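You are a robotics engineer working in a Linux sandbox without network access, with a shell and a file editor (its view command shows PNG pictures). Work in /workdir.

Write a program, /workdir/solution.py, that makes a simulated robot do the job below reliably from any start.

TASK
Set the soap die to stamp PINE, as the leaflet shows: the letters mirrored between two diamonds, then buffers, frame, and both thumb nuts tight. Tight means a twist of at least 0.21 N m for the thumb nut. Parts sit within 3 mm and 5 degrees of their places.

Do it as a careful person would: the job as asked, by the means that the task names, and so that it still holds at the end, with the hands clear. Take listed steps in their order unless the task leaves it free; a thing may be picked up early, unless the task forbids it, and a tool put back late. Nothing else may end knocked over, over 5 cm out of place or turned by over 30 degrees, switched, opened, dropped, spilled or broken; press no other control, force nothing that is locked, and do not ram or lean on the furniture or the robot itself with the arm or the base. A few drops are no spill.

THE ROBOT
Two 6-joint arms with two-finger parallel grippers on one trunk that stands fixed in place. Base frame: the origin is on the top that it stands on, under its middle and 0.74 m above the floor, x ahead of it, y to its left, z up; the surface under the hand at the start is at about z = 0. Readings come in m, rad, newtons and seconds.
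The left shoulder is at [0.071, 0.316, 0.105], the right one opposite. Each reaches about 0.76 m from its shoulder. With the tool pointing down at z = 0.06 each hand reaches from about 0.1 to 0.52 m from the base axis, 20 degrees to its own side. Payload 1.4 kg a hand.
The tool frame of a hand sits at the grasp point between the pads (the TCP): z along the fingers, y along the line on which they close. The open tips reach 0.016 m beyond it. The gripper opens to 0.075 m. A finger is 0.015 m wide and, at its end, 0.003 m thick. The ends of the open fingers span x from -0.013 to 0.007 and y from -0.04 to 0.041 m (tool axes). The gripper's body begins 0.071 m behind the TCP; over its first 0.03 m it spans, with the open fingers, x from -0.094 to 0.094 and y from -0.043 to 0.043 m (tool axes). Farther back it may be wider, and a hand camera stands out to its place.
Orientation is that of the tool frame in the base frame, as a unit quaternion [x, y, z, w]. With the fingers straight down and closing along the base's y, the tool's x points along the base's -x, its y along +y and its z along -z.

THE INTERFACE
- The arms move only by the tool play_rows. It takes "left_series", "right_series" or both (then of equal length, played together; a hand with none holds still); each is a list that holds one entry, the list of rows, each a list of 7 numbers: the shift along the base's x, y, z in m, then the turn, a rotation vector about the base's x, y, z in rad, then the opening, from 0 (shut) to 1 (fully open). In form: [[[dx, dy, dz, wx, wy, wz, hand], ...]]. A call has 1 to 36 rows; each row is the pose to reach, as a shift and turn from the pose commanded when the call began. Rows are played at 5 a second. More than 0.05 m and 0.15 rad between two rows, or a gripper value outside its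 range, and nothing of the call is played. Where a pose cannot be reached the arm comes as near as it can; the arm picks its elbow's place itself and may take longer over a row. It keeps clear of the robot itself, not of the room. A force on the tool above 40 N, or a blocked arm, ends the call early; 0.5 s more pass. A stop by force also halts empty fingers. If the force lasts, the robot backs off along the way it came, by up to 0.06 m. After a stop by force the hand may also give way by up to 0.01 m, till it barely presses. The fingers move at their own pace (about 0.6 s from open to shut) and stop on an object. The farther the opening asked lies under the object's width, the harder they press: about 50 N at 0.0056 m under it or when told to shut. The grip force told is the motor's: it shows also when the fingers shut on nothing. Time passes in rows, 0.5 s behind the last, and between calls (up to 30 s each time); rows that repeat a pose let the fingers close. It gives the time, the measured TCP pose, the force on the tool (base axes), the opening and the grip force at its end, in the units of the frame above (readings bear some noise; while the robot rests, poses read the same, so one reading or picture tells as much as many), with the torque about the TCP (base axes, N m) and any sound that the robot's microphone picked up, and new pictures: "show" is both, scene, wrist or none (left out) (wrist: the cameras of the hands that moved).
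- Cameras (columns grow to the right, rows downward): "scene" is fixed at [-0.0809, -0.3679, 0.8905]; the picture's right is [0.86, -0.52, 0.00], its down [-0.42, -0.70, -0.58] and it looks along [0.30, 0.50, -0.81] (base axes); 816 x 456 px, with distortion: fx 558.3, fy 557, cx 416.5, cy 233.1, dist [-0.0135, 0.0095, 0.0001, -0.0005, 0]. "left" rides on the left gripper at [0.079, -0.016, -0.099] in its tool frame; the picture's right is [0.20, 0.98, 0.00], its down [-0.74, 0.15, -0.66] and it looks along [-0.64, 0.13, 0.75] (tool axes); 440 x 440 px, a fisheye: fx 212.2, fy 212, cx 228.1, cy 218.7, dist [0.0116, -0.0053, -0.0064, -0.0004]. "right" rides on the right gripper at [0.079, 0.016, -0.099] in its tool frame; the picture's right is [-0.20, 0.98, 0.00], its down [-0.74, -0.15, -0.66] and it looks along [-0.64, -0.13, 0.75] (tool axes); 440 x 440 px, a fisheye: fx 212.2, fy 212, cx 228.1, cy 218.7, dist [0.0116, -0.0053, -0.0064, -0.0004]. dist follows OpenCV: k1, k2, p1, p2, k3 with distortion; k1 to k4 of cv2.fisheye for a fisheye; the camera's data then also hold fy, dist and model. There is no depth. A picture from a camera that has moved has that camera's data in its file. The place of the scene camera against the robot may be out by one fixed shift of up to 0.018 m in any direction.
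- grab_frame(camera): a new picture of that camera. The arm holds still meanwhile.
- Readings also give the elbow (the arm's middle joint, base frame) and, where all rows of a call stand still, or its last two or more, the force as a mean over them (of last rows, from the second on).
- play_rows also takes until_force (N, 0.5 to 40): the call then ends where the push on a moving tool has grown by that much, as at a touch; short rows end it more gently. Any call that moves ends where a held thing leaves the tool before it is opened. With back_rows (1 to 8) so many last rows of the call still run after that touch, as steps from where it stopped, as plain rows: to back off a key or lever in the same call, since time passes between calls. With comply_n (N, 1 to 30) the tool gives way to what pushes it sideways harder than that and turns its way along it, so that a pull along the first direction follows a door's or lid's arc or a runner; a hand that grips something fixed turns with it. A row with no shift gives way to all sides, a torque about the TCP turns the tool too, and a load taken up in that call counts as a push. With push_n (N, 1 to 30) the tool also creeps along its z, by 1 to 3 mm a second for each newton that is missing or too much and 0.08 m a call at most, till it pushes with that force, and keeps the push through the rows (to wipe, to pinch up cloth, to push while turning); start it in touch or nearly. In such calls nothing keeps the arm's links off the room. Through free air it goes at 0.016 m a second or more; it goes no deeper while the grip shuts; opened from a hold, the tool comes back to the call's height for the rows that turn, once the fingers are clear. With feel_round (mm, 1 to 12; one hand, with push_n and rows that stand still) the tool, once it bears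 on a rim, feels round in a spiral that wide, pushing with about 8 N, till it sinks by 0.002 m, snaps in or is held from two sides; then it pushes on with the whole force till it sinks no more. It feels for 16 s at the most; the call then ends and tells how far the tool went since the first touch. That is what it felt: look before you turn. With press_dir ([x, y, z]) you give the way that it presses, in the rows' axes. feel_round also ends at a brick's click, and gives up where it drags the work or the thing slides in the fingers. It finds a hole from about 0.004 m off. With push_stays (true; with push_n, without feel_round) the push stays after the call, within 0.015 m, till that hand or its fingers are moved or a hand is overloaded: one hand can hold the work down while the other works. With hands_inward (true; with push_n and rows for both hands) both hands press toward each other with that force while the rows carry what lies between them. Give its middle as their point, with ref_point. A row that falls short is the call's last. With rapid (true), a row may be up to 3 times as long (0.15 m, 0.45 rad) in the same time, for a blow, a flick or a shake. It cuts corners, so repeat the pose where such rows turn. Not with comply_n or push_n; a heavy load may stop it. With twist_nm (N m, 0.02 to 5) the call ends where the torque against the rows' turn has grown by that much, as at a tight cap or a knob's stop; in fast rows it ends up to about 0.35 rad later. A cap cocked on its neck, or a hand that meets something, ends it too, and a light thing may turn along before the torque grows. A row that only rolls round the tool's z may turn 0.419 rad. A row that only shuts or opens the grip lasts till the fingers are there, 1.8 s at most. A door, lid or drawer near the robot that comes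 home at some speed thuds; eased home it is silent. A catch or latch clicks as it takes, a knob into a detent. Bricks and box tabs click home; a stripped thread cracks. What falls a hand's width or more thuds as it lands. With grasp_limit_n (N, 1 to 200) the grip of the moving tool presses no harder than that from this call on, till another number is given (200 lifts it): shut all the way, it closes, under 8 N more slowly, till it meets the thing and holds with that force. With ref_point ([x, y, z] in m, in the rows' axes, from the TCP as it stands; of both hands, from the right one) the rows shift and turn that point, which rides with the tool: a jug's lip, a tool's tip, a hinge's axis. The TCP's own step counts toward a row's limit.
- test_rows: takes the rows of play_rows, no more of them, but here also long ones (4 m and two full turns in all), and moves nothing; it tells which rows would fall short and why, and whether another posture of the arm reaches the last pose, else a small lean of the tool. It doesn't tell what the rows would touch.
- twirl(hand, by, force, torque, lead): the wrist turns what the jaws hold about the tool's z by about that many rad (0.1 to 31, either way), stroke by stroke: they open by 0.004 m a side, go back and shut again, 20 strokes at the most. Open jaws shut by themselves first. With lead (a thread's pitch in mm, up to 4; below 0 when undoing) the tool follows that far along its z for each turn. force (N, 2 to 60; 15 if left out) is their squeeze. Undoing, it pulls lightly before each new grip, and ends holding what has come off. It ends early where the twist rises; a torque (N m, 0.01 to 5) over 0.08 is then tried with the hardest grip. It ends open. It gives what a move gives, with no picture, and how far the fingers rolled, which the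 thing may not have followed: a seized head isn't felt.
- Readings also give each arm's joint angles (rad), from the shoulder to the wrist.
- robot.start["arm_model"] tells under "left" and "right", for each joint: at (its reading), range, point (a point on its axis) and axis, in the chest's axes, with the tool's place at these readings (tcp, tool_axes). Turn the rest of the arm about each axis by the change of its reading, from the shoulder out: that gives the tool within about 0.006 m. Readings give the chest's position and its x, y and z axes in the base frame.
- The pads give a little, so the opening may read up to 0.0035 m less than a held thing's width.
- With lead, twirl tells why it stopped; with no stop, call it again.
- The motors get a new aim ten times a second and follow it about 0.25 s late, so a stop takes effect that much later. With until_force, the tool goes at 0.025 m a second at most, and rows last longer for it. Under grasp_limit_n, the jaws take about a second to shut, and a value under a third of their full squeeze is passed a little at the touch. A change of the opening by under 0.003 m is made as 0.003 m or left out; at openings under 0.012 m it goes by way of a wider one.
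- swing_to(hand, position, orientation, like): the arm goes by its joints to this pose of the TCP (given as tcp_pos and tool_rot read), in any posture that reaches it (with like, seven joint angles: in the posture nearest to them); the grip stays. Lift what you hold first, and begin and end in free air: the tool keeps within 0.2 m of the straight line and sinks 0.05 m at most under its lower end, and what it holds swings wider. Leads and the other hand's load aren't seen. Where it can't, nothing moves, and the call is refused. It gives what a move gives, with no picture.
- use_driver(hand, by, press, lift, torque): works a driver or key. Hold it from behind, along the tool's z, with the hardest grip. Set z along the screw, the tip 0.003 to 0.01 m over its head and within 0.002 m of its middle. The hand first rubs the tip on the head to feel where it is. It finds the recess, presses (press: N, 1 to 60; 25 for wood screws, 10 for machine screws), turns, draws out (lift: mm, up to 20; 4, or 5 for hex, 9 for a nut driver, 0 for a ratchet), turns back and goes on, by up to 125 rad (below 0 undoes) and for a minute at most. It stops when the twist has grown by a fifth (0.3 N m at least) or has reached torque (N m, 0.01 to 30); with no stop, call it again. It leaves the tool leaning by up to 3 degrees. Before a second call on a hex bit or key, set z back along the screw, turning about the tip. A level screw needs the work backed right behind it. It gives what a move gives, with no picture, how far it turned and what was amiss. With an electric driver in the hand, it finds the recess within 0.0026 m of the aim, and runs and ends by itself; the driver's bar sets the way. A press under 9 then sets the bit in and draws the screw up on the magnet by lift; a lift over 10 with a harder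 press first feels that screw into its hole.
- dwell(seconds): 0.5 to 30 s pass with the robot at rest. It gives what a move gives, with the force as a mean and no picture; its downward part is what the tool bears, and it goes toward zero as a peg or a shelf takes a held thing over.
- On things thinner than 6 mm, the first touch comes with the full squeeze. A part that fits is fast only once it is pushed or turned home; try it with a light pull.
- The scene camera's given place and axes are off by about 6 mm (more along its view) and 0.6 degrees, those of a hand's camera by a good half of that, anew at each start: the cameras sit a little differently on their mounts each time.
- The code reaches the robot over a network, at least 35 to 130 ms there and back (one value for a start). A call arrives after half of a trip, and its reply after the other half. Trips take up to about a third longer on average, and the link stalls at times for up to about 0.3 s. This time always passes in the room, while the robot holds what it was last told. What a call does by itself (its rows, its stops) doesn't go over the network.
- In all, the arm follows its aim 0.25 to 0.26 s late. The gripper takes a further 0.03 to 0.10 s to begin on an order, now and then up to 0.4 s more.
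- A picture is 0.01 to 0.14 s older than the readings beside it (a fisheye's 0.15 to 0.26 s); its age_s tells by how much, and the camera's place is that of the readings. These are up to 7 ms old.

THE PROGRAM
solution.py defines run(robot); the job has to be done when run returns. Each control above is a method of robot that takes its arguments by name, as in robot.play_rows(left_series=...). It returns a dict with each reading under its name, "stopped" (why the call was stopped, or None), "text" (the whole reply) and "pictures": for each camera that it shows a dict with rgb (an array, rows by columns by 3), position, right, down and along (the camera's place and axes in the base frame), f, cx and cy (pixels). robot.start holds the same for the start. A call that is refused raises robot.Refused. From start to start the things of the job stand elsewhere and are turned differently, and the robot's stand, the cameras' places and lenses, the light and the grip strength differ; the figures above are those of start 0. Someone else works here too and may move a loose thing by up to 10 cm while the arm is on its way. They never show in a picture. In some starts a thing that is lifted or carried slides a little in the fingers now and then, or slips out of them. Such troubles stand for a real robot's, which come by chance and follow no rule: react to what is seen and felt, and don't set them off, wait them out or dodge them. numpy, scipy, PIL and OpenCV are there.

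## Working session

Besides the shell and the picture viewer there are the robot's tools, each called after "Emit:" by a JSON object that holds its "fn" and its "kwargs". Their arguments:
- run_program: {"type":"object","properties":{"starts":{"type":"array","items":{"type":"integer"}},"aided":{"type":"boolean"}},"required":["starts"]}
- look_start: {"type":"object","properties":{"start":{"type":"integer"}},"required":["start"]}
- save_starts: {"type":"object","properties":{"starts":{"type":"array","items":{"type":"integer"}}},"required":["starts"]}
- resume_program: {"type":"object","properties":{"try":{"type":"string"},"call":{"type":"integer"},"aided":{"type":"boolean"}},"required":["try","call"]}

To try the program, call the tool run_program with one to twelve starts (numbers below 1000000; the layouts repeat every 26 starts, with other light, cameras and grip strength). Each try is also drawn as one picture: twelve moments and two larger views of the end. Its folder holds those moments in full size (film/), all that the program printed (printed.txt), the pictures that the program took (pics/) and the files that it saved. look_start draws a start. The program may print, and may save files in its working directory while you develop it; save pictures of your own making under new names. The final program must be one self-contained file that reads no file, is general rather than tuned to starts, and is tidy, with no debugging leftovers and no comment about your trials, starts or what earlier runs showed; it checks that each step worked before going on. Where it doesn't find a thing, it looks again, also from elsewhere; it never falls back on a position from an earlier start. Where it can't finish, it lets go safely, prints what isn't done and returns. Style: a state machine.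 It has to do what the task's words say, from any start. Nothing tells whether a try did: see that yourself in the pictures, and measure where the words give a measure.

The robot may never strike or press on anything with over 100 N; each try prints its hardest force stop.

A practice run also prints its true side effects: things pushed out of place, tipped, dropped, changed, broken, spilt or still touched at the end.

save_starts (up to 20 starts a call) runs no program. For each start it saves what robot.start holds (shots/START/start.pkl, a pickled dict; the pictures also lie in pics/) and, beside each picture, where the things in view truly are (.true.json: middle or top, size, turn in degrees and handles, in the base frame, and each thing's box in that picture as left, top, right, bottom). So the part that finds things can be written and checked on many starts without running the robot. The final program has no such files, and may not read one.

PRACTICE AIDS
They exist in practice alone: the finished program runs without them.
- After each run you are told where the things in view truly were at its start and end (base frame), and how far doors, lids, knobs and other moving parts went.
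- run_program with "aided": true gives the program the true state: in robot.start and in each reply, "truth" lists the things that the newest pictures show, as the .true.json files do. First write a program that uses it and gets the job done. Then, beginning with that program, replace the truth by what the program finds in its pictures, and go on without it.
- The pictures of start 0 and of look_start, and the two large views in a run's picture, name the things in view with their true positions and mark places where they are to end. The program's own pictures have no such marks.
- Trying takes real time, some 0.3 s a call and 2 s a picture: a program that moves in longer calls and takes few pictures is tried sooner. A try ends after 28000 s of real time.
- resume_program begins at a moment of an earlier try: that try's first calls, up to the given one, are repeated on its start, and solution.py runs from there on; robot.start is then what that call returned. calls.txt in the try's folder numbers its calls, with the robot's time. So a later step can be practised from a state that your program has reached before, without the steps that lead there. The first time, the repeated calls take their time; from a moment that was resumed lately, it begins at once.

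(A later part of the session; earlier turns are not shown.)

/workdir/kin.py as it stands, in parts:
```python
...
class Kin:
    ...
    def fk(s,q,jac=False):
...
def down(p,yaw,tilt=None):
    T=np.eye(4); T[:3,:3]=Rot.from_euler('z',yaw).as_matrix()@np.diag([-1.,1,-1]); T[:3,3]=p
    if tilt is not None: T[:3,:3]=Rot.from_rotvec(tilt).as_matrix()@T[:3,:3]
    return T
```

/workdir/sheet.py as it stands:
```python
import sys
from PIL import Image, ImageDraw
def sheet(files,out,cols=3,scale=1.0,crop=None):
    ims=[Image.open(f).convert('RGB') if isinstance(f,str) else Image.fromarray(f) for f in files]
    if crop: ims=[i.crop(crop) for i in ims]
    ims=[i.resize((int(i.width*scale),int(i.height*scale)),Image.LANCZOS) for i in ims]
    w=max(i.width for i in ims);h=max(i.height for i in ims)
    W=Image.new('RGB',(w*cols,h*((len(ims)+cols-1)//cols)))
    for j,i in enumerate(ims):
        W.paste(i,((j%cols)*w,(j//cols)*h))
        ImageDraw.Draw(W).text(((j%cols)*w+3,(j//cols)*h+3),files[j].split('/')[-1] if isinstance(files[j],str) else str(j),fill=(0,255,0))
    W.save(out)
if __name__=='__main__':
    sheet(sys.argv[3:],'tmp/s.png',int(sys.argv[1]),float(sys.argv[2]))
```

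View /workdir/tmp/s.png

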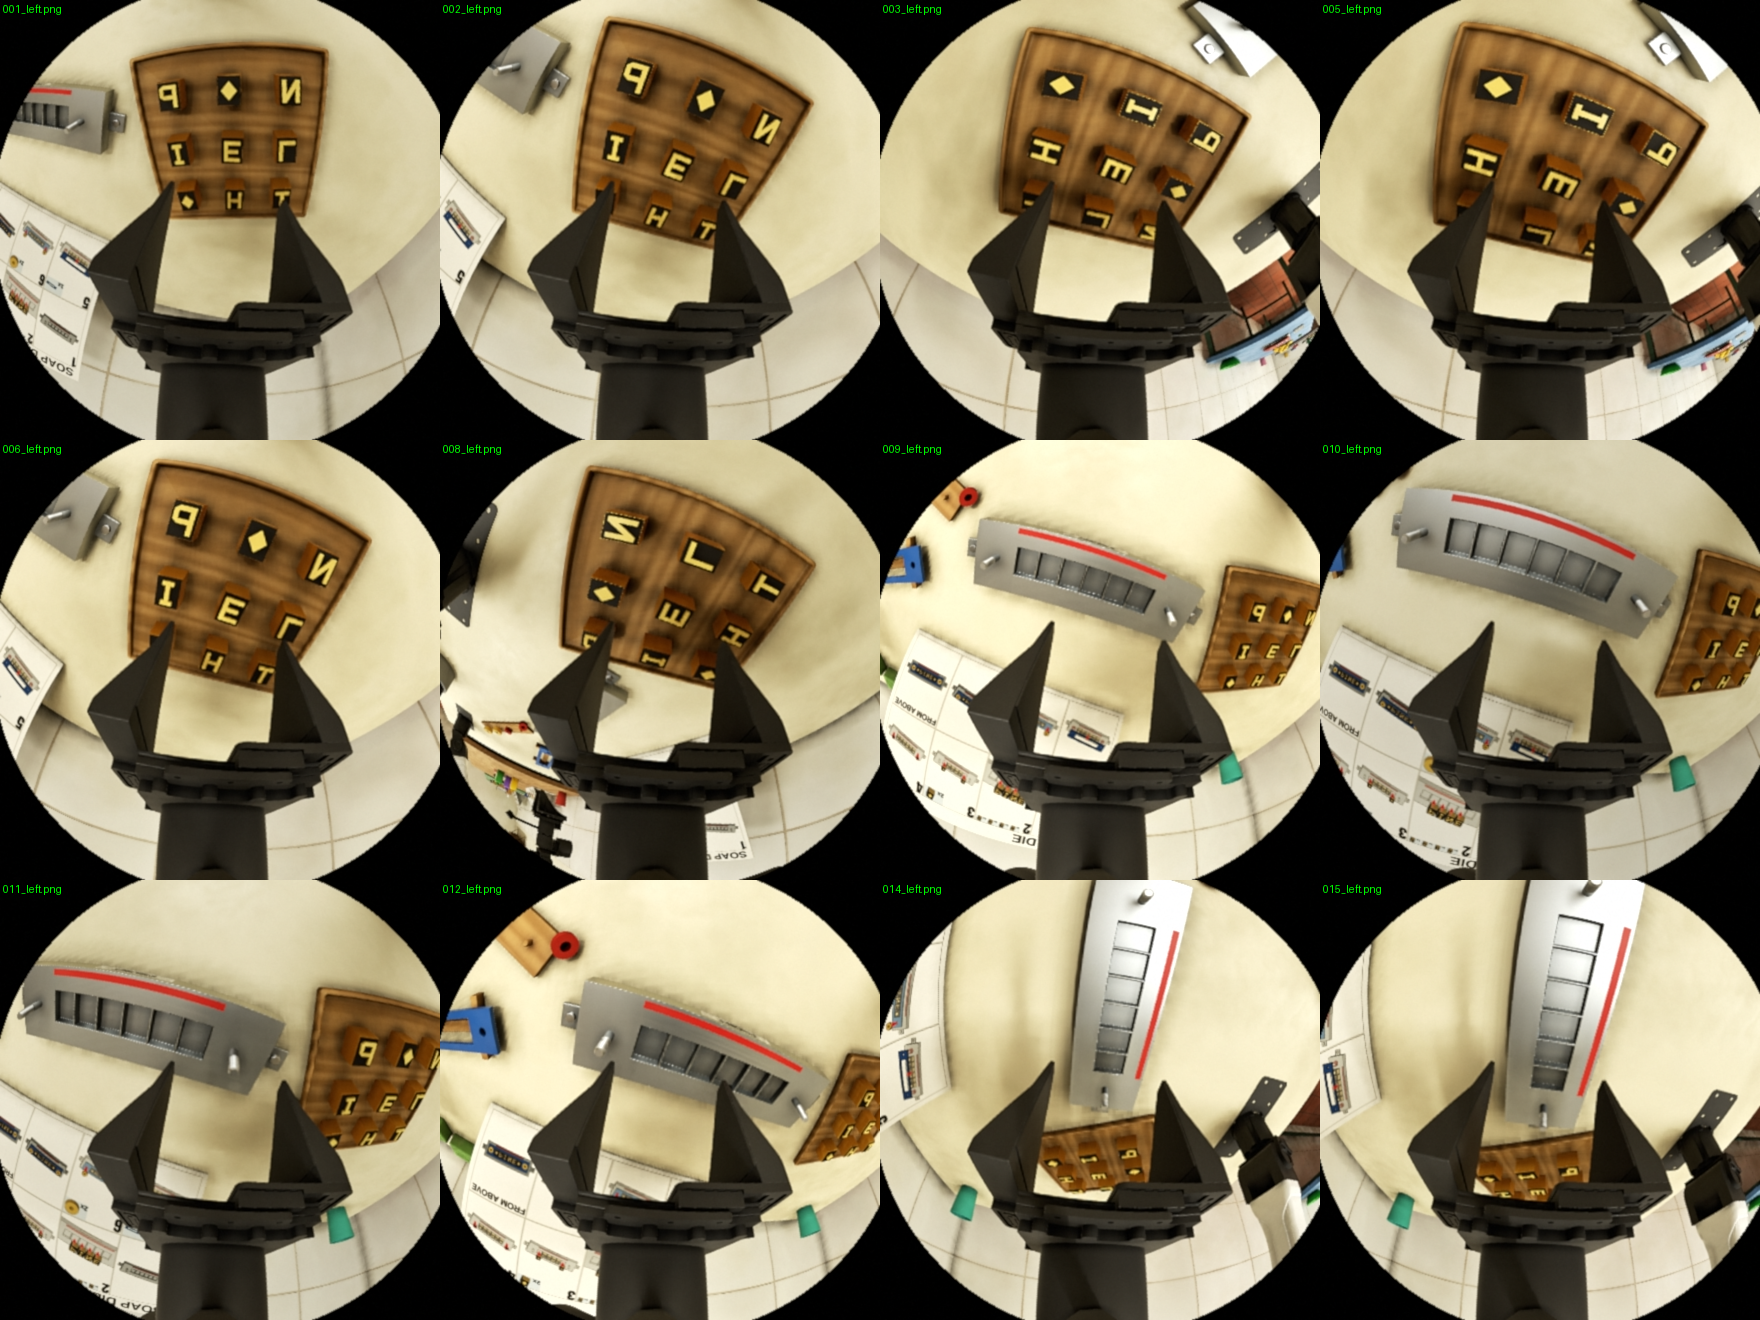

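```bash
cd /workdir; P=runs/004_start0/pics; python3 sheet.py 4 1 $P/018_left.png $P/019_left.png $P/021_left.png $P/022_left.png $P/025_right.png $P/026_right.png $P/028_right.png $P/029_right.png; python3 -c "
from sheet import sheet
P='runs/004_start0/pics/'
from PIL import Image
a=Image.open(P+'010_left.png').crop((60,30,370,210)).resize((1550,900),Image.BICUBIC); a.save('tmp/a.png')
"
```

```text
(no output)
```

View /workdir/tmp/s.png

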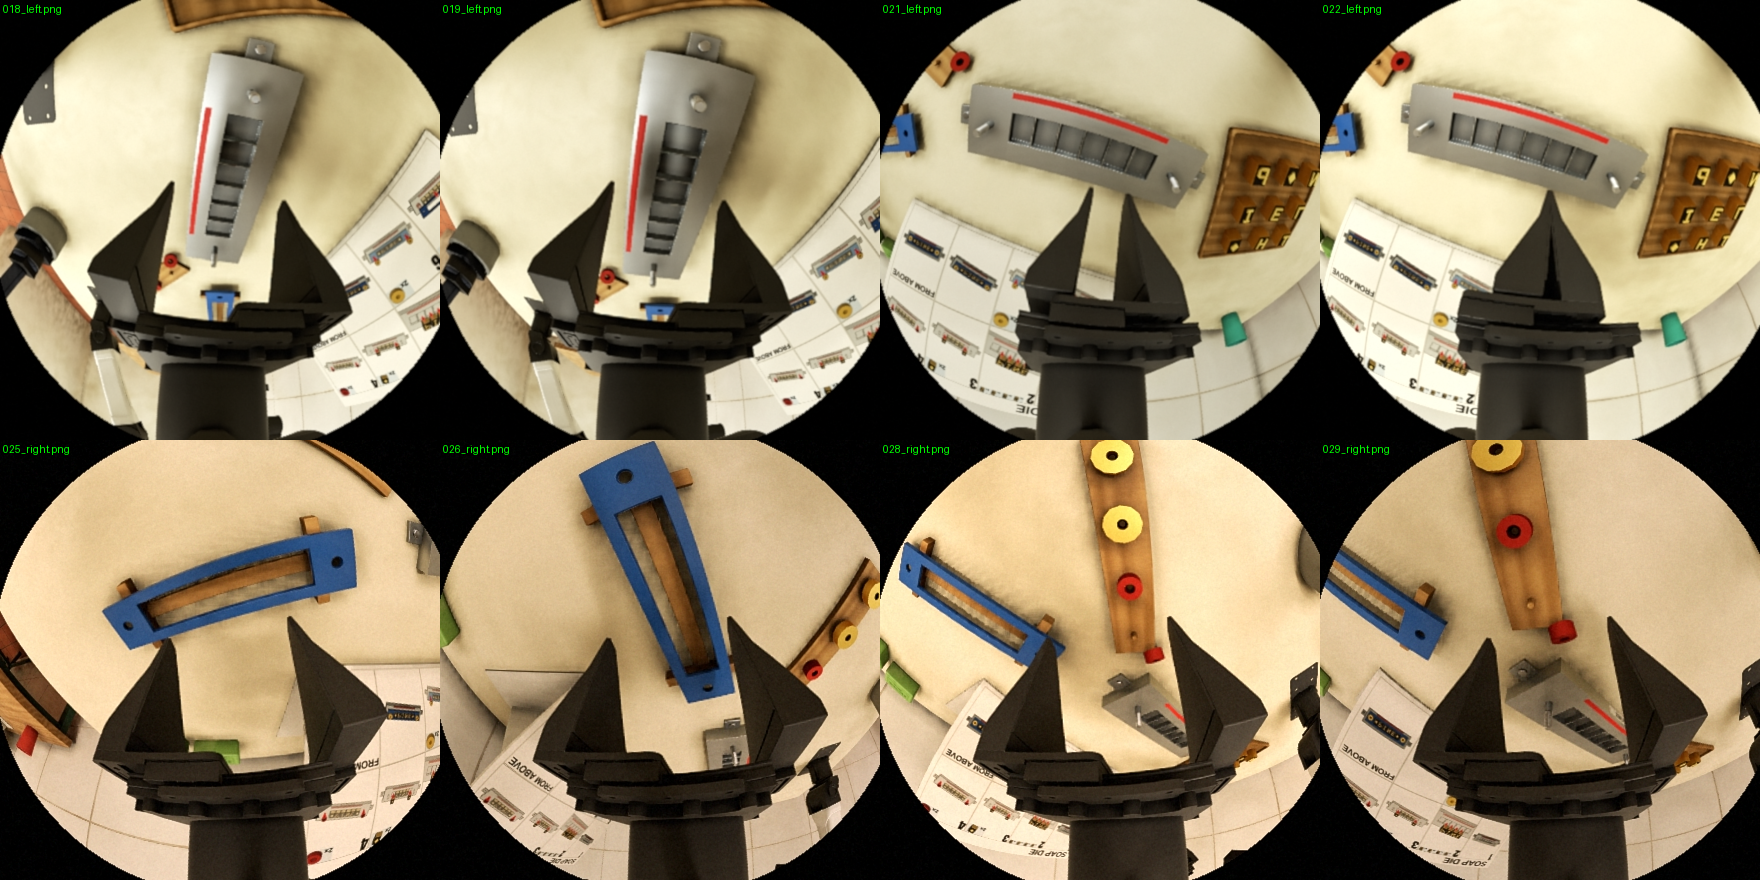

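View /workdir/tmp/a.png

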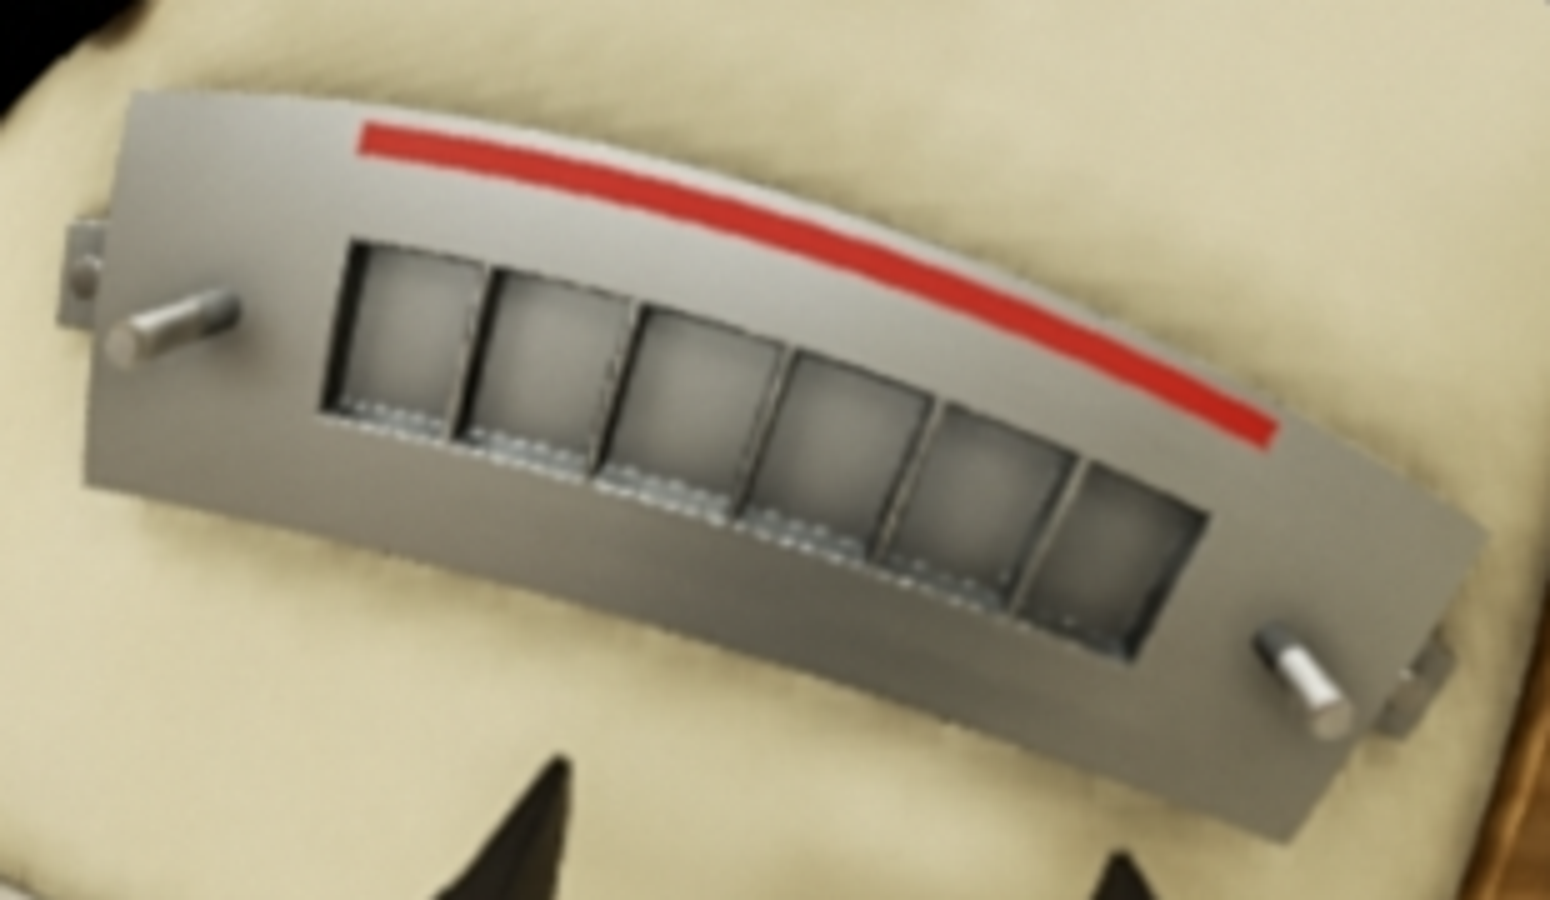

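```bash
cd /workdir; cat > vis0.py <<'E'
import numpy as np, cv2, pickle
from scipy.spatial.transform import Rotation as Rot
from scipy.optimize import least_squares
def mk(R=None,p=(0,0,0)):
    T=np.eye(4)
    if R is not None: T[:3,:3]=R
    T[:3,3]=p; return T
def inv(T): return mk(T[:3,:3].T,-T[:3,:3].T@T[:3,3])
def ap(T,P): return np.asarray(P)@T[:3,:3].T+T[:3,3]
def ex(v): return mk(Rot.from_rotvec(v[3:]).as_matrix(),v[:3])
def lg(T): return np.r_[T[:3,3],Rot.from_matrix(T[:3,:3]).as_rotvec()]
def flat(x,y,z,a): return mk(Rot.from_euler('z',a).as_matrix(),(x,y,z))
def pose(r,h): return mk(Rot.from_quat(r[h+'_tool_rot']).as_matrix(),r[h+'_tcp_pos'])
class Cam:
    def __init__(s,p):
        s.rgb=p['rgb']; s.f=np.array([p['f'],p['fy']]); s.c=np.array([p['cx'],p['cy']]); s.k=np.array(p['dist']); s.fish=p['model']=='fisheye'
        s.T=mk(Rot.from_matrix(np.array([p['right'],p['down'],p['along']]).T).as_matrix(),p['position'])
    def px(s,C):
        k=s.k
        if s.fish:
            r=np.hypot(C[...,0],C[...,1])+1e-12; t=np.arctan2(r,C[...,2]); t2=t*t
            d=t*(1+t2*(k[0]+t2*(k[1]+t2*(k[2]+t2*k[3]))))
            return C[...,:2]*(d/r)[...,None]*s.f+s.c
        x=C[...,0]/C[...,2];y=C[...,1]/C[...,2];r2=x*x+y*y;g=1+r2*(k[0]+r2*(k[1]+r2*k[4]))
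        return np.stack([x*g+2*k[2]*x*y+k[3]*(r2+2*x*x),y*g+k[2]*(r2+2*y*y)+2*k[3]*x*y],-1)*s.f+s.c
    def ray(s,uv):
        m=(np.asarray(uv,float)-s.c)/s.f;k=s.k
        if s.fish:
            d=np.linalg.norm(m,axis=-1)+1e-12;t=d.copy()
            for _ in range(8): t2=t*t;t=d/(1+t2*(k[0]+t2*(k[1]+t2*(k[2]+t2*k[3]))))
            return np.concatenate([m*(np.sin(t)/d)[...,None],np.cos(t)[...,None]],-1)
        x=m.copy()
        for _ in range(6):
            x=x+m-(s.px(np.concatenate([x,np.ones(x.shape[:-1]+(1,))],-1))-s.c)/s.f
        v=np.concatenate([x,np.ones(x.shape[:-1]+(1,))],-1);return v/np.linalg.norm(v,axis=-1,keepdims=True)
    def rect(s,Tco,xr,yr,z,res):
        X,Y=np.meshgrid(np.arange(xr[0],xr[1]+res/2,res),np.arange(yr[1],yr[0]-res/2,-res))
        uv=s.px(ap(Tco,np.stack([X,Y,np.full_like(X,z)],-1))).astype(np.float32)
        return cv2.remap(s.rgb,uv[...,0],uv[...,1],cv2.INTER_CUBIC)
def pnp(c,P,uv,T0):
    f=lambda v:(c.px(ap(T0@ex(v),P))-uv).ravel()
    r=least_squares(f,np.zeros(6)); return T0@ex(r.x),np.sqrt(np.mean(r.fun**2))
E
cat > tmp/t1.py <<'E'
import sys; sys.path.insert(0,'/workdir')
from vis0 import *; from sheet import sheet
L={t:(h,T,r) for t,h,T,r in pickle.load(open('runs/004_start0/log.pkl','rb'))}
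Ttray=flat(.303,.431,0,np.radians(-67))
ims=[]
for t in ['tray1','tray2','tray3','tray5']:
    c=Cam(L[t][2]['pictures']['left'])
    ims.append(c.rect(inv(c.T)@Ttray,(-.11,.11),(-.11,.11),.033,.0003))
    print(np.round(inv(pose(L[t][2],'left'))@c.T,4)[:3].ravel())
sheet(ims,'tmp/s.png',2)
print(L['die0'][2]['truth'])
E
python3 tmp/t1.py | cut -c1-600
```

```text
[ 0.2026 -0.7377 -0.644   0.0791  0.9793  0.1542  0.1313 -0.0158  0.0024
 -0.6572  0.7537 -0.099 ]
[ 2.034e-01 -7.391e-01 -6.422e-01  7.870e-02  9.791e-01  1.542e-01
  1.327e-01 -1.650e-02  9.000e-04 -6.557e-01  7.550e-01 -9.920e-02]
[ 2.039e-01 -7.394e-01 -6.417e-01  7.850e-02  9.790e-01  1.537e-01
  1.341e-01 -1.720e-02 -5.000e-04 -6.555e-01  7.552e-01 -9.910e-02]
[ 2.031e-01 -7.374e-01 -6.442e-01  7.970e-02  9.792e-01  1.524e-01
  1.342e-01 -1.620e-02 -7.000e-04 -6.580e-01  7.530e-01 -9.940e-02]
[{'name': 'letter n type block', 'centre': [0.224, 0.458, 0.019], 'size': [0.022, 0.03, 0.028], 'yaw': -64.0, 'tilt': 0, 'foot_top_z': [0.005, 0.033]}, {'name': 'diamond type block', 'centre': [0.246, 0.406, 0.019], 'size': [0.022, 0.03, 0.028], 'yaw': -69.0, 'tilt': 0, 'foot_top_z': [0.005, 0.033]}, {'name': 'letter p type block', 'centre': [0.268, 0.355, 0.019], 'size': [0.022, 0.03, 0.028], 'yaw': 111.0, 'tilt': 0, 'foot_top_z': [0.005, 0.033]}, {'name': 'letter e type block', 'centre': [0.303, 0.431, 0.019], 'size': [0.022, 0.03, 0.028], 'yaw': -71.0, 'tilt': 0, 'foot_top_z': [0.005, 0.033
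```

View /workdir/tmp/s.png

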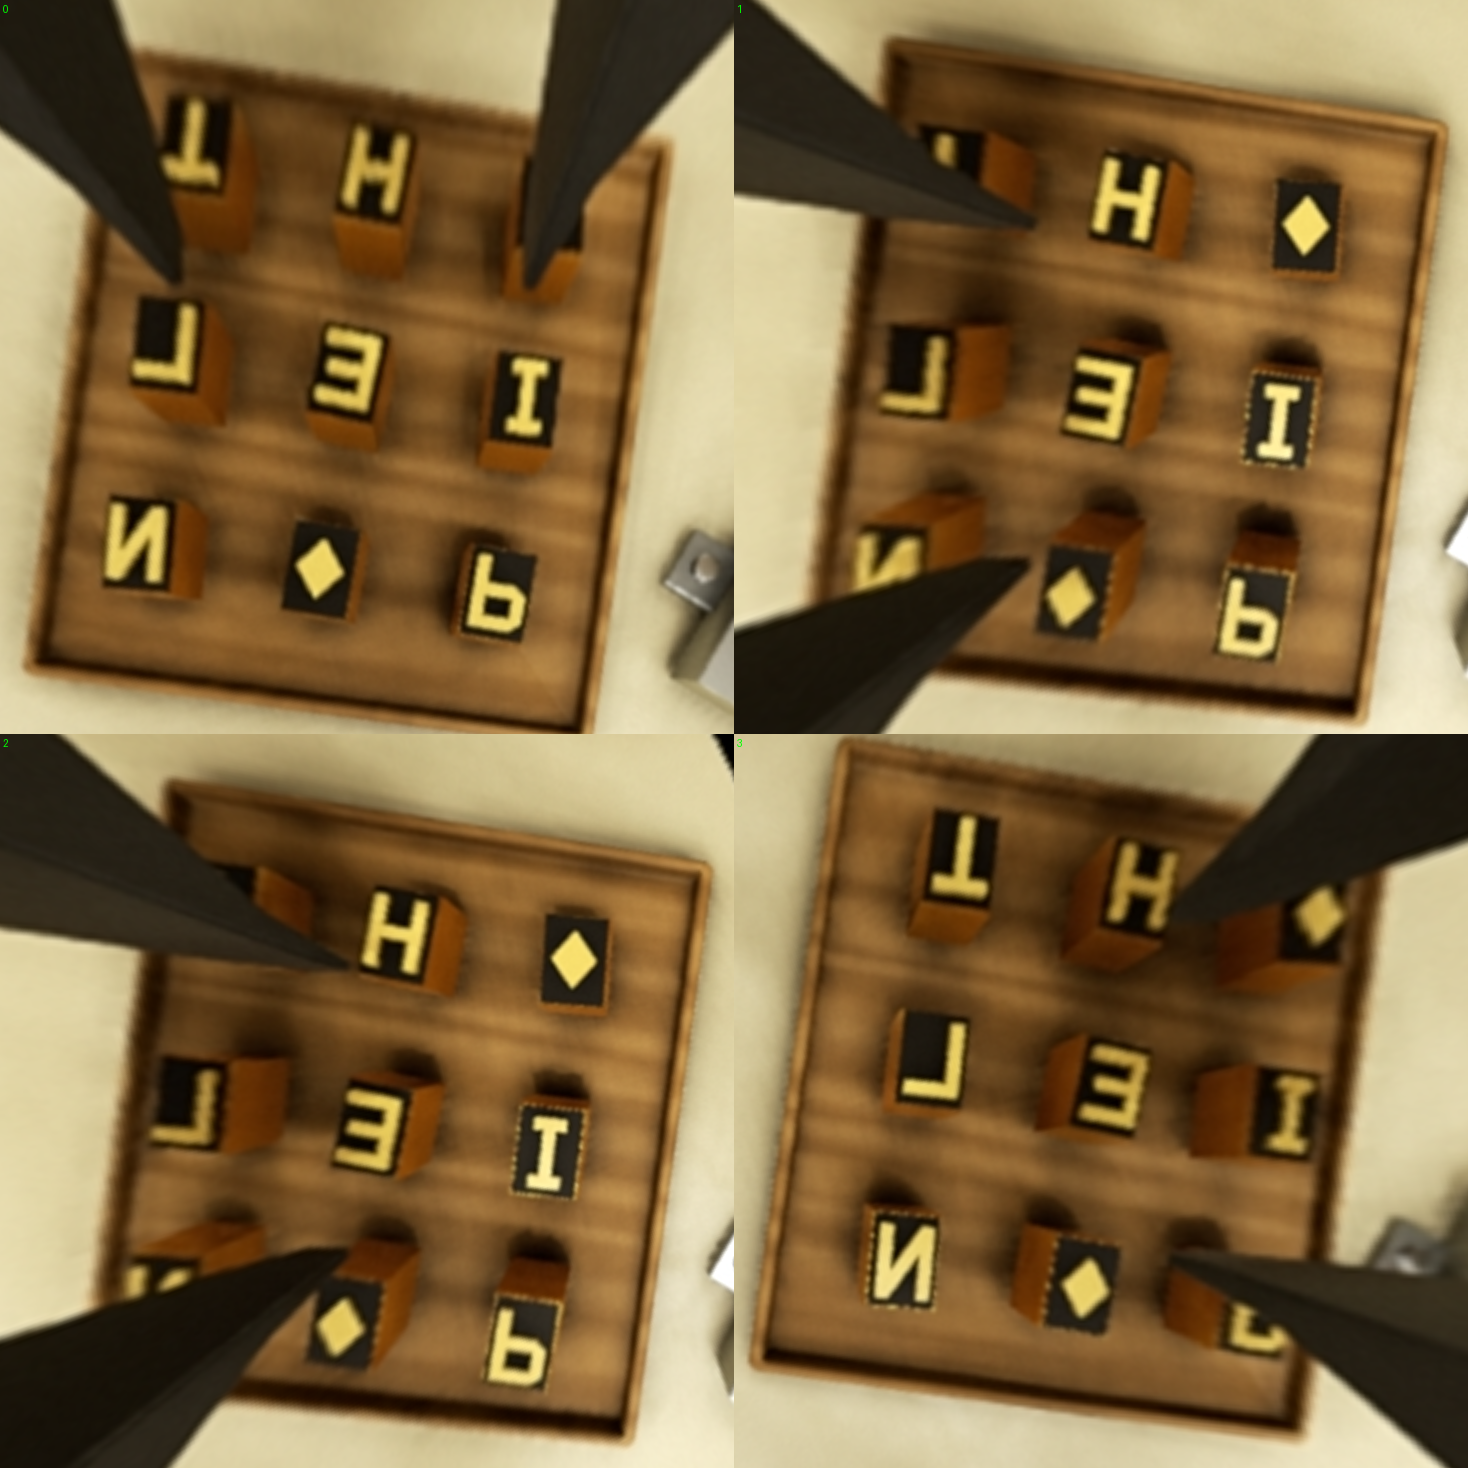

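```bash
cd /workdir; cat > glyph0.py <<'E'
from vis0 import *
GRID={'N':(-1,-1,3),'D':(0,-1,-2),'P':(1,-1,178),'L':(-1,0,2),'E':(0,0,-4),'I':(1,0,1),'T':(-1,1,181),'H':(0,1,-3),'D2':(1,1,4)}
BL={k:flat(.056*a,.062*b,.033,np.radians(y)) for k,(a,b,y) in GRID.items()}
w,h,t=6.0,10.0,3.6
STROKES={'N':[(w,-h,w,h),(-w,-h,-w,h),(w,h,-w,-h)],'P':[(w,-h,w,h),(w,h,-w,h),(-w,h,-w,0),(-w,0,w,0)],'L':[(w,-h,w,h),(w,-h,-w,-h)],
'E':[(w,-h,w,h),(w,-h,-w,-h),(w,h,-w,h),(w,0,-w*.6,0)],'I':[(0,-h,0,h),(-w*.65,h,w*.65,h),(-w*.65,-h,w*.65,-h)],'T':[(0,-h,0,h),(-w,h,w,h)],'H':[(w,-h,w,h),(-w,-h,-w,h),(w,0,-w,0)]}
def glyph(k,X,Y,blur):
    if k[0]=='D': d=(np.abs(X)/7.5+np.abs(Y)/9.5-1)/np.hypot(1/7.5,1/9.5)
    else:
        d=np.full(X.shape,99.)
        for x0,y0,x1,y1 in STROKES[k]:
            l=np.hypot(x1-x0,y1-y0);ux,uy=(x1-x0)/l,(y1-y0)/l;px,py=X-(x0+x1)/2,Y-(y0+y1)/2
            d=np.minimum(d,np.maximum(np.abs(px*ux+py*uy)-l/2-(t/2 if ux*uy==0 else 0),np.abs(px*uy-py*ux)-t/2))
    return 1/(1+np.exp(np.clip(d/blur*1.7,-30,30)))
from scipy.ndimage import map_coordinates
def fit_tray(c,T0,keys=None):
    g=c.rgb[...,1].astype(float)
    X,Y=np.meshgrid(np.arange(-10,10.1,1),np.arange(-14,14.1,1));P=np.stack([X,Y,0*X],-1).reshape(-1,3)*1e-3
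    T=T0
    # coarse search
    im=c.rect(T,(-.11,.11),(-.12,.12),.033,.001)[...,1].astype(np.float32); best=None
    Xg,Yg=np.meshgrid(np.arange(-80,81),np.arange(85,-86,-1))
    for a in np.radians(np.arange(-10,11,2)):
      for sc in (.95,1,1.05):
        M=np.zeros(Xg.shape,np.float32)
        for k,B in BL.items():
            Q=ap(inv(flat(0,0,0,a)@B),np.stack([Xg*1e-3/sc,Yg*1e-3/sc,0*Xg],-1))*1e3; m=(np.abs(Q[...,0])<11)&(np.abs(Q[...,1])<15)
            v=glyph(k,Q[...,0][m],Q[...,1][m],1.5); M[m]=v-v.mean()
        r=cv2.matchTemplate(im,M,cv2.TM_CCORR); _,v,_,l=cv2.minMaxLoc(r)
        if best is None or v/sc**2>best[0]: best=(v/sc**2,a,l,sc)
    _,a,l,sc=best
    F=flat((l[0]-30)*1e-3,(35-l[1])*1e-3,0,a); C=np.array([B[:3,3] for B in BL.values()])
    T,_=pnp(c,C,c.px(ap(T@F,C*[sc,sc,1])),T@F)
    ks=list(BL)
    for sg,bl in ((2,1.8),(1,1.2),(0.01,.8)):
        gi=cv2.GaussianBlur(g,(0,0),sg); M={k:glyph(k,X,Y,bl).ravel() for k in BL}; M={k:(m-m.mean())/m.std() for k,m in M.items()}
        def res(v,ks):
            o=[]
            for k in ks:
                uv=c.px(ap(T@ex(v)@BL[k],P)); s=map_coordinates(gi,[uv[:,1],uv[:,0]],order=1,mode='nearest'); o.append((s-s.mean())/(s.std()+1e-6)-M[k])
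            return np.array(o)
        cc=1-(res(np.zeros(6),list(BL))**2).mean(1)/2
        ks=[k for k,x in zip(BL,cc) if x>(0.45 if sg==2 else .75)]
        if len(ks)<3: return None,ks,0
        r=least_squares(lambda v:res(v,ks).ravel(),np.zeros(6),x_scale=[1e-3]*3+[1e-2]*3,diff_step=None,loss='soft_l1',max_nfev=25); T=T@ex(r.x)
    cc=1-(res(np.zeros(6),ks)**2).mean(1)/2
    return T,ks,cc
E
cat > tmp/t1.py <<'E'
import sys; sys.path.insert(0,'/workdir')
from glyph0 import *; from sheet import sheet
L={t:(h,T,r) for t,h,T,r in pickle.load(open('runs/004_start0/log.pkl','rb'))}
Ttray=flat(.303,.431,0,np.radians(-67))
acc={k:[] for k in BL}
for t in ['tray%d'%i for i in range(6)]:
    c=Cam(L[t][2]['pictures']['left'])
    T,ks,cc=fit_tray(c,inv(c.T)@Ttray)
    Tc=Ttray@inv(T); Tt=pose(L[t][2],'left'); E=Tc@inv(c.T)
    print(t,ks,np.round(cc,2),'dp',np.round((ap(E,Tt[:3,3])-Tt[:3,3])*1e3,1),'dr',np.round(np.degrees(lg(E)[3:]),2))
    for k,x in zip(ks,cc):
        if x>.88: acc[k].append(c.rect(T@BL[k],(-.015,.015),(-.019,.019),0,.0001).astype(float))
ims=[]
X,Y=np.meshgrid(np.arange(-150,151)*.1,np.arange(190,-191,-1)*.1)
for k,a in acc.items():
    if not a: continue
    m=np.mean(a,0).astype(np.uint8); cs,_=cv2.findContours((glyph(k,X,Y,.1)>.5).astype(np.uint8),cv2.RETR_LIST,cv2.CHAIN_APPROX_NONE); cv2.drawContours(m,cs,-1,(255,0,0),1); cv2.rectangle(m,(40,40),(260,340),(0,255,255),1); ims.append(m)
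sheet(ims,'tmp/s.png',5)
E
python3 tmp/t1.py
```

```text
tray0 ['N', 'D', 'P', 'L', 'E', 'I', 'T', 'H', 'D2'] [0.94 0.99 0.92 0.94 0.9  0.89 0.79 0.95 0.95] dp [-3.3 -2.   4.2] dr [-1.77 -1.08  8.25]
tray1 ['N', 'D', 'P', 'L', 'E', 'I', 'T', 'H'] [0.91 0.98 0.93 0.92 0.9  0.92 0.9  0.93] dp [ 0.3 -3.9  5.1] dr [-2.29 -1.22  7.8 ]
tray2 ['D', 'P', 'L', 'E', 'I', 'H', 'D2'] [0.94 0.93 0.89 0.89 0.9  0.94 0.98] dp [9.9 4.2 5.2] dr [-2.05 -0.31  8.09]
tray3 ['D', 'P', 'L', 'E', 'I', 'H', 'D2'] [0.95 0.93 0.89 0.9  0.88 0.94 0.98] dp [9.4 3.6 5.7] dr [-2.17 -0.42  8.14]
tray4 ['N', 'D', 'P', 'L', 'E', 'I', 'T', 'H'] [0.92 0.98 0.93 0.93 0.9  0.91 0.91 0.93] dp [-0.1 -2.4  4.6] dr [-2.18 -1.15  8.23]
tray5 ['N', 'D', 'L', 'E', 'I', 'T', 'H', 'D2'] [0.91 0.96 0.95 0.88 0.87 0.93 0.91 0.95] dp [-8.2  3.4  2.2] dr [-1.6  -1.    8.42]
```

View /workdir/tmp/s.png

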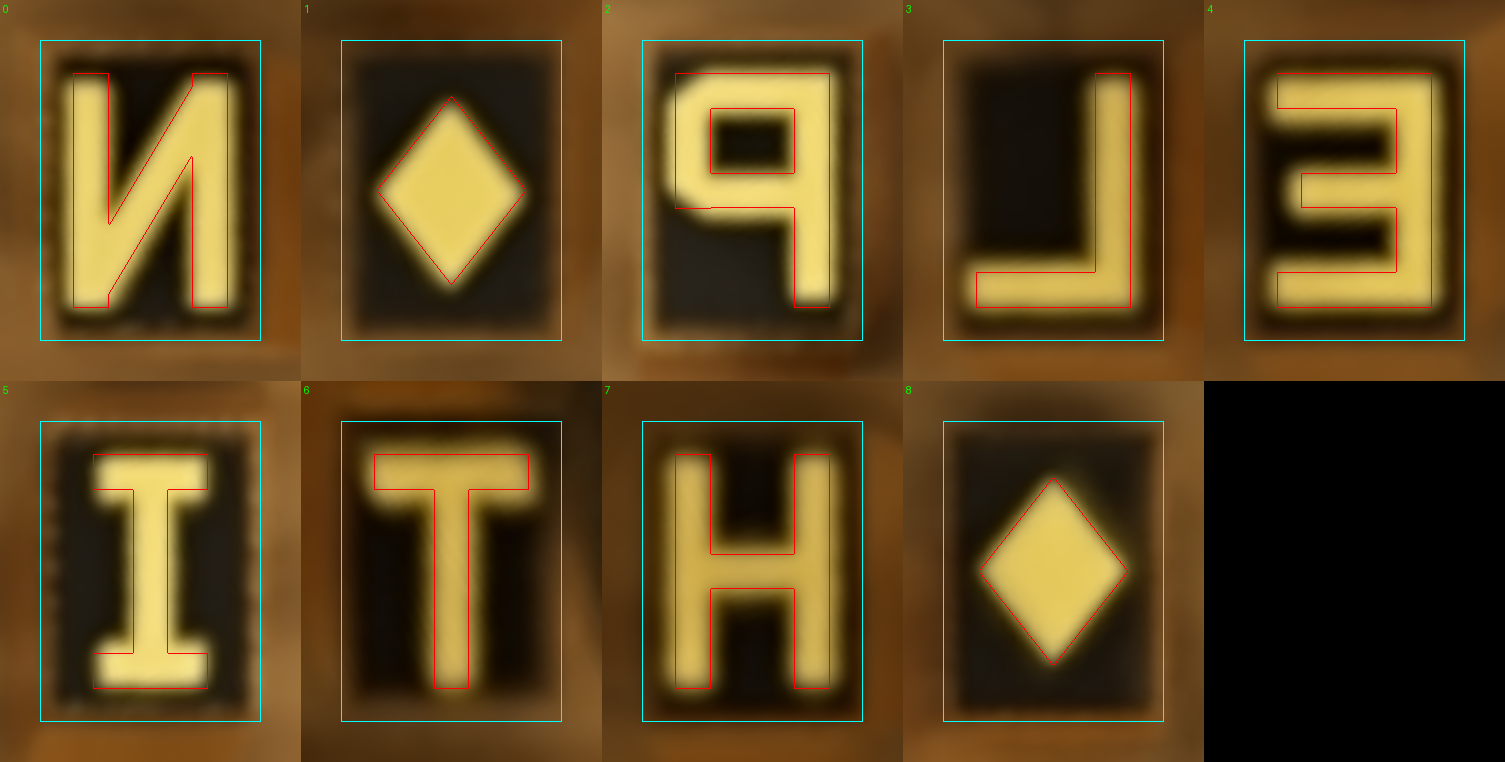

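```bash
cd /workdir; cat > tmp/t2.py <<'E'
import sys; sys.path.insert(0,'/workdir')
from vis0 import *; from sheet import sheet
ims=[]
for i in range(8):
    s=pickle.load(open(f'shots/{i}/start.pkl','rb'))
    for h in ('left','right'):
        c=Cam(s['pictures'][h]); X=inv(pose(s,h))@c.T
        print(i,h,np.round(X[:3,3]*1e3,1),np.round(np.degrees(lg(X)[3:]),2),c.f,c.c,c.k)
        im=cv2.resize(c.rgb[160:260,140:320],None,fx=2.4,fy=2.4,interpolation=cv2.INTER_CUBIC)
        for x in (-.013,.007):
            for y in (-.0375,.0375):
                u=(c.px(ap(inv(X),np.array([x,y,.016])))+.5-[140,160])*2.4-.5; cv2.circle(im,tuple(np.round(u).astype(int)),2,(255,0,0) if x>0 else (0,0,255),-1)
        ims.append(im)
sheet(ims,'tmp/s.png',4)
E
python3 tmp/t2.py
```

```text
0 left [ 79.1 -16.1 -99.1] [-34.44 -28.11  74.62] [212.2 212. ] [228.1 218.7] [ 0.0116 -0.0053 -0.0064 -0.0004]
0 right [ 79.4  15.6 -99.6] [-29.6  -36.29  96.69] [212.2 212. ] [228.1 218.7] [ 0.0116 -0.0053 -0.0064 -0.0004]
1 left [ 79.1 -16.3 -99.4] [-34.46 -27.85  74.64] [212.2 212. ] [228.1 218.7] [ 0.0116 -0.0053 -0.0064 -0.0004]
1 right [ 78.9  15.9 -99.1] [-29.61 -36.2   96.76] [212.2 212. ] [228.1 218.7] [ 0.0116 -0.0053 -0.0064 -0.0004]
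2 left [ 79.7 -16.8 -99.4] [-34.54 -28.01  74.71] [212.2 212. ] [228.1 218.7] [ 0.0116 -0.0053 -0.0064 -0.0004]
2 right [ 78.5  16.9 -99.2] [-29.54 -36.36  96.75] [212.2 212. ] [228.1 218.7] [ 0.0116 -0.0053 -0.0064 -0.0004]
3 left [ 78.3 -16.7 -99. ] [-34.41 -28.07  74.73] [212.2 212. ] [228.1 218.7] [ 0.0116 -0.0053 -0.0064 -0.0004]
3 right [ 79.4  16.8 -99.3] [-29.53 -36.35  96.81] [212.2 212. ] [228.1 218.7] [ 0.0116 -0.0053 -0.0064 -0.0004]
4 left [ 78.9 -15.7 -99.3] [-34.33 -27.89  74.77] [212.2 212. ] [228.1 218.7] [ 0.0116 -0.0053 -0.0064 -0.0004]
4 right [ 78.9  15.6 -99.3] [-29.5  -36.26  96.82] [212.2 212. ] [228.1 218.7] [ 0.0116 -0.0053 -0.0064 -0.0004]
5 left [ 78.7 -16.  -98.7] [-34.3  -27.97  74.6 ] [212.2 212. ] [228.1 218.7] [ 0.0116 -0.0053 -0.0064 -0.0004]
5 right [ 79.6  15.7 -99.1] [-29.58 -36.19  96.73] [212.2 212. ] [228.1 218.7] [ 0.0116 -0.0053 -0.0064 -0.0004]
6 left [ 79.  -15.6 -99.5] [-34.32 -28.04  74.68] [212.2 212. ] [228.1 218.7] [ 0.0116 -0.0053 -0.0064 -0.0004]
6 right [ 79.3  15.6 -99.1] [-29.5 -36.3  96.8] [212.2 212. ] [228.1 218.7] [ 0.0116 -0.0053 -0.0064 -0.0004]
7 left [ 79.6 -16.2 -99.2] [-34.43 -28.07  74.7 ] [212.2 212. ] [228.1 218.7] [ 0.0116 -0.0053 -0.0064 -0.0004]
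7 right [ 78.8  15.9 -99.3] [-29.54 -36.33  96.75] [212.2 212. ] [228.1 218.7] [ 0.0116 -0.0053 -0.0064 -0.0004]
```

View /workdir/tmp/s.png

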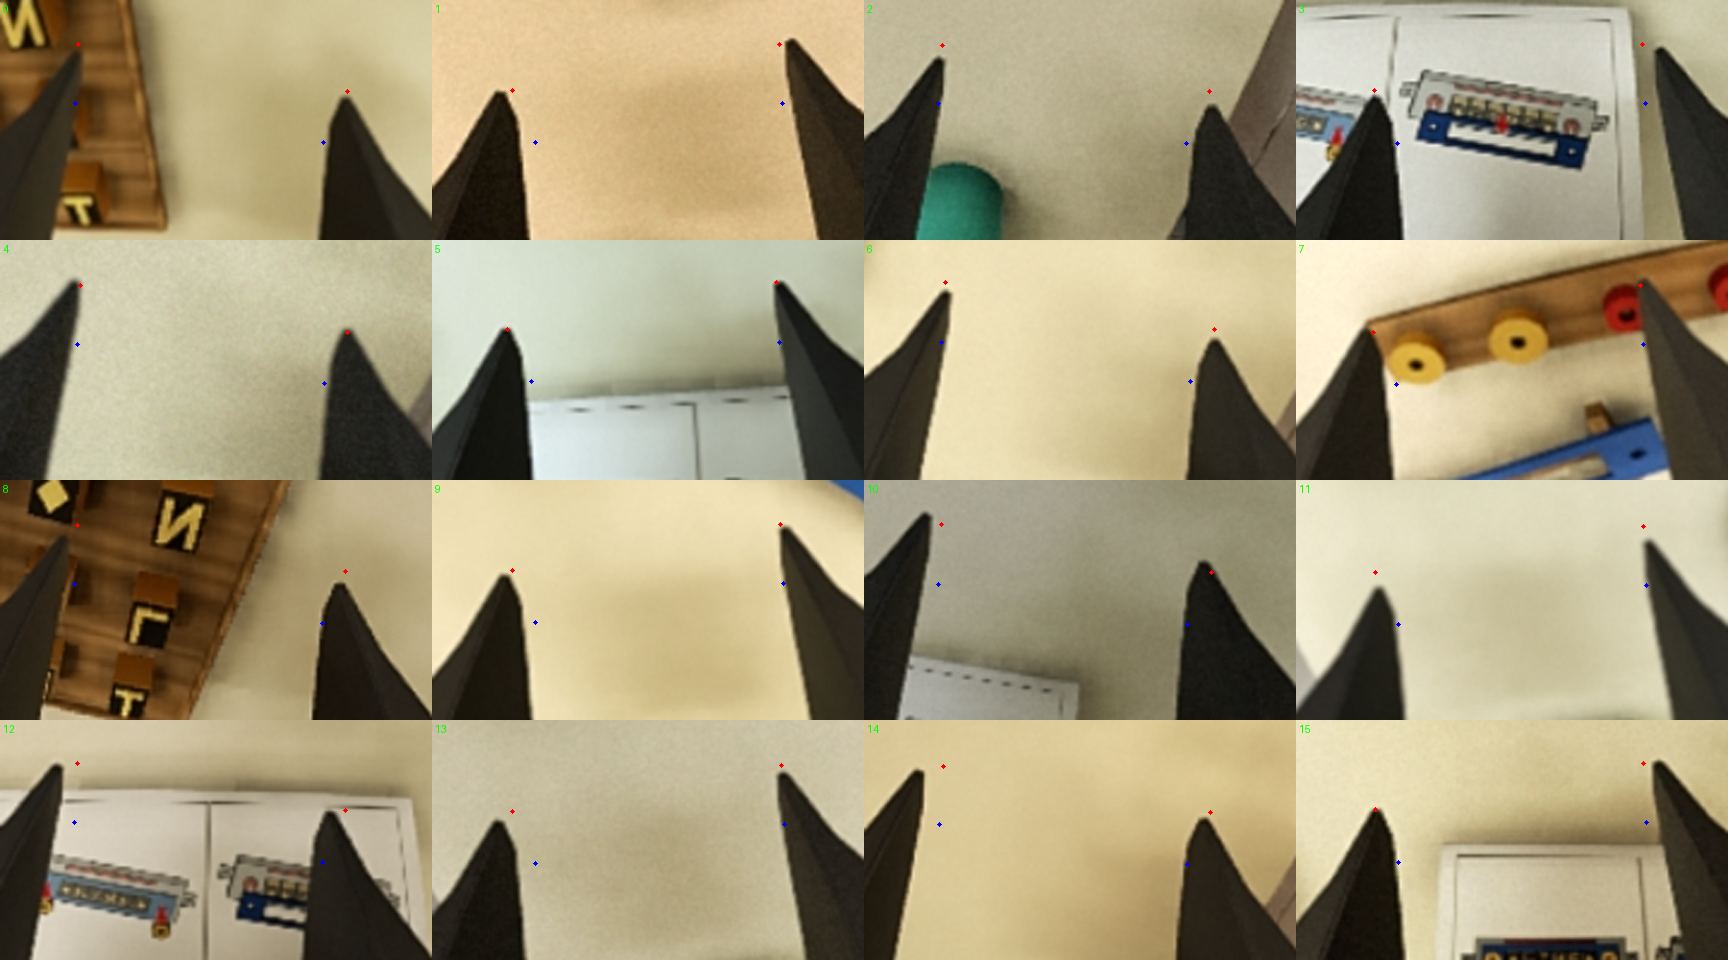

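```bash
cd /workdir
cat > dev0.py <<'E'
from kin import *
from vis0 import *
D=np.radians
class Rig:
    def __init__(s,robot):
        s.robot=robot; s.r=robot.start; s.log=[('start',None,None,s.r)]
        s.K={h:Kin(s.r['arm_model'][h],np.array(s.r['chest position'])) for h in ('left','right')}
        s.qc={h:s.K[h].at.copy() for h in s.K}; s.op={h:1.0 for h in s.K}
    def q(s,h): return np.array(s.r[h+'_joint angles'])[[0,1,3,4,5,6]]
    def polar(s,h,ang,r,z,tilt=0,roll=0):
        b=s.K[h].pt[0]; Rz=Rot.from_euler('z',ang).as_matrix()
        T=down(np.r_[b[:2],z]+Rz@[r,0,0],ang+roll,Rz@[0,-tilt,0]); return T
    def ik(s,h,T):
        b=s.K[h].pt[0]; a=np.arctan2(T[1,3]-b[1],T[0,3]-b[0])*s.K[h].ax[0][2]
        return s.K[h].ik(T,[a,.3,1.6,1.2,1.57,0])
    def goq(s,Q,op=None,show='wrist',tag='',hold=2,step=0.1,**kw):
        n=max(int(np.abs(q-s.qc[h]).sum()/step*0.8)+1 for h,q in Q.items())
        while True:
            ok=True
            for h,q in Q.items():
                P=[s.K[h].fk(s.qc[h]+(q-s.qc[h])*k/n) for k in range(n+1)]
                ok&=all(np.linalg.norm(a[:3,3]-b[:3,3])<.04 and np.linalg.norm(lg(inv(a)@b)[3:])<.14 for a,b in zip(P,P[1:]))
            if ok: break
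            n+=1
        if n+hold>36:
            s.goq({h:(q+s.qc[h])/2 for h,q in Q.items()},op,None,tag+'_',0); return s.goq(Q,op,show,tag,hold,**kw)
        a={}
        for h,q in Q.items():
            if op is not None: s.op[h]=op
            T0=s.K[h].fk(s.qc[h]); rows=[]
            for k in list(range(1,n+1))+[n]*hold:
                T=s.K[h].fk(s.qc[h]+(q-s.qc[h])*k/n)
                rows.append([float(x) for x in [*(T[:3,3]-T0[:3,3]),*Rot.from_matrix(T[:3,:3]@T0[:3,:3].T).as_rotvec(),s.op[h]]])
            a[h+'_series']=[rows]; s.qc[h]=np.array(q)
        s.r=s.robot.play_rows(**a,show=show or 'none',**kw)
        if s.r['stopped']: print(tag,'STOP',s.r['stopped'])
        s.log.append((tag,list(Q),{h:s.qc[h].copy() for h in Q},s.r)); return s.r
    def go(s,h,T,**kw):
        q,e=s.ik(h,T)
        if e>2e-3: print('unreachable',kw.get('tag')); return None
        return s.goq({h:q},**kw)
    def save(s): pickle.dump(s.log,open('log.pkl','wb'))
E
cat > solution.py <<'E'
import sys; sys.path.insert(0,'/workdir')
from dev0 import *
def run(robot):
    g=Rig(robot)
    Q=lambda h,a:g.ik(h,g.polar(h,D(a),.24,.2,D(15)))[0]
    g.goq({'left':Q('left',0),'right':Q('right',0)},tag='s0',show='both')
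    g.goq({'left':Q('left',-45),'right':Q('right',-50)},tag='s1',show='both')
    g.goq({'left':Q('left',20),'right':Q('right',45)},tag='s2',show='wrist')
    g.save()
E
```

```text
(no output)
```

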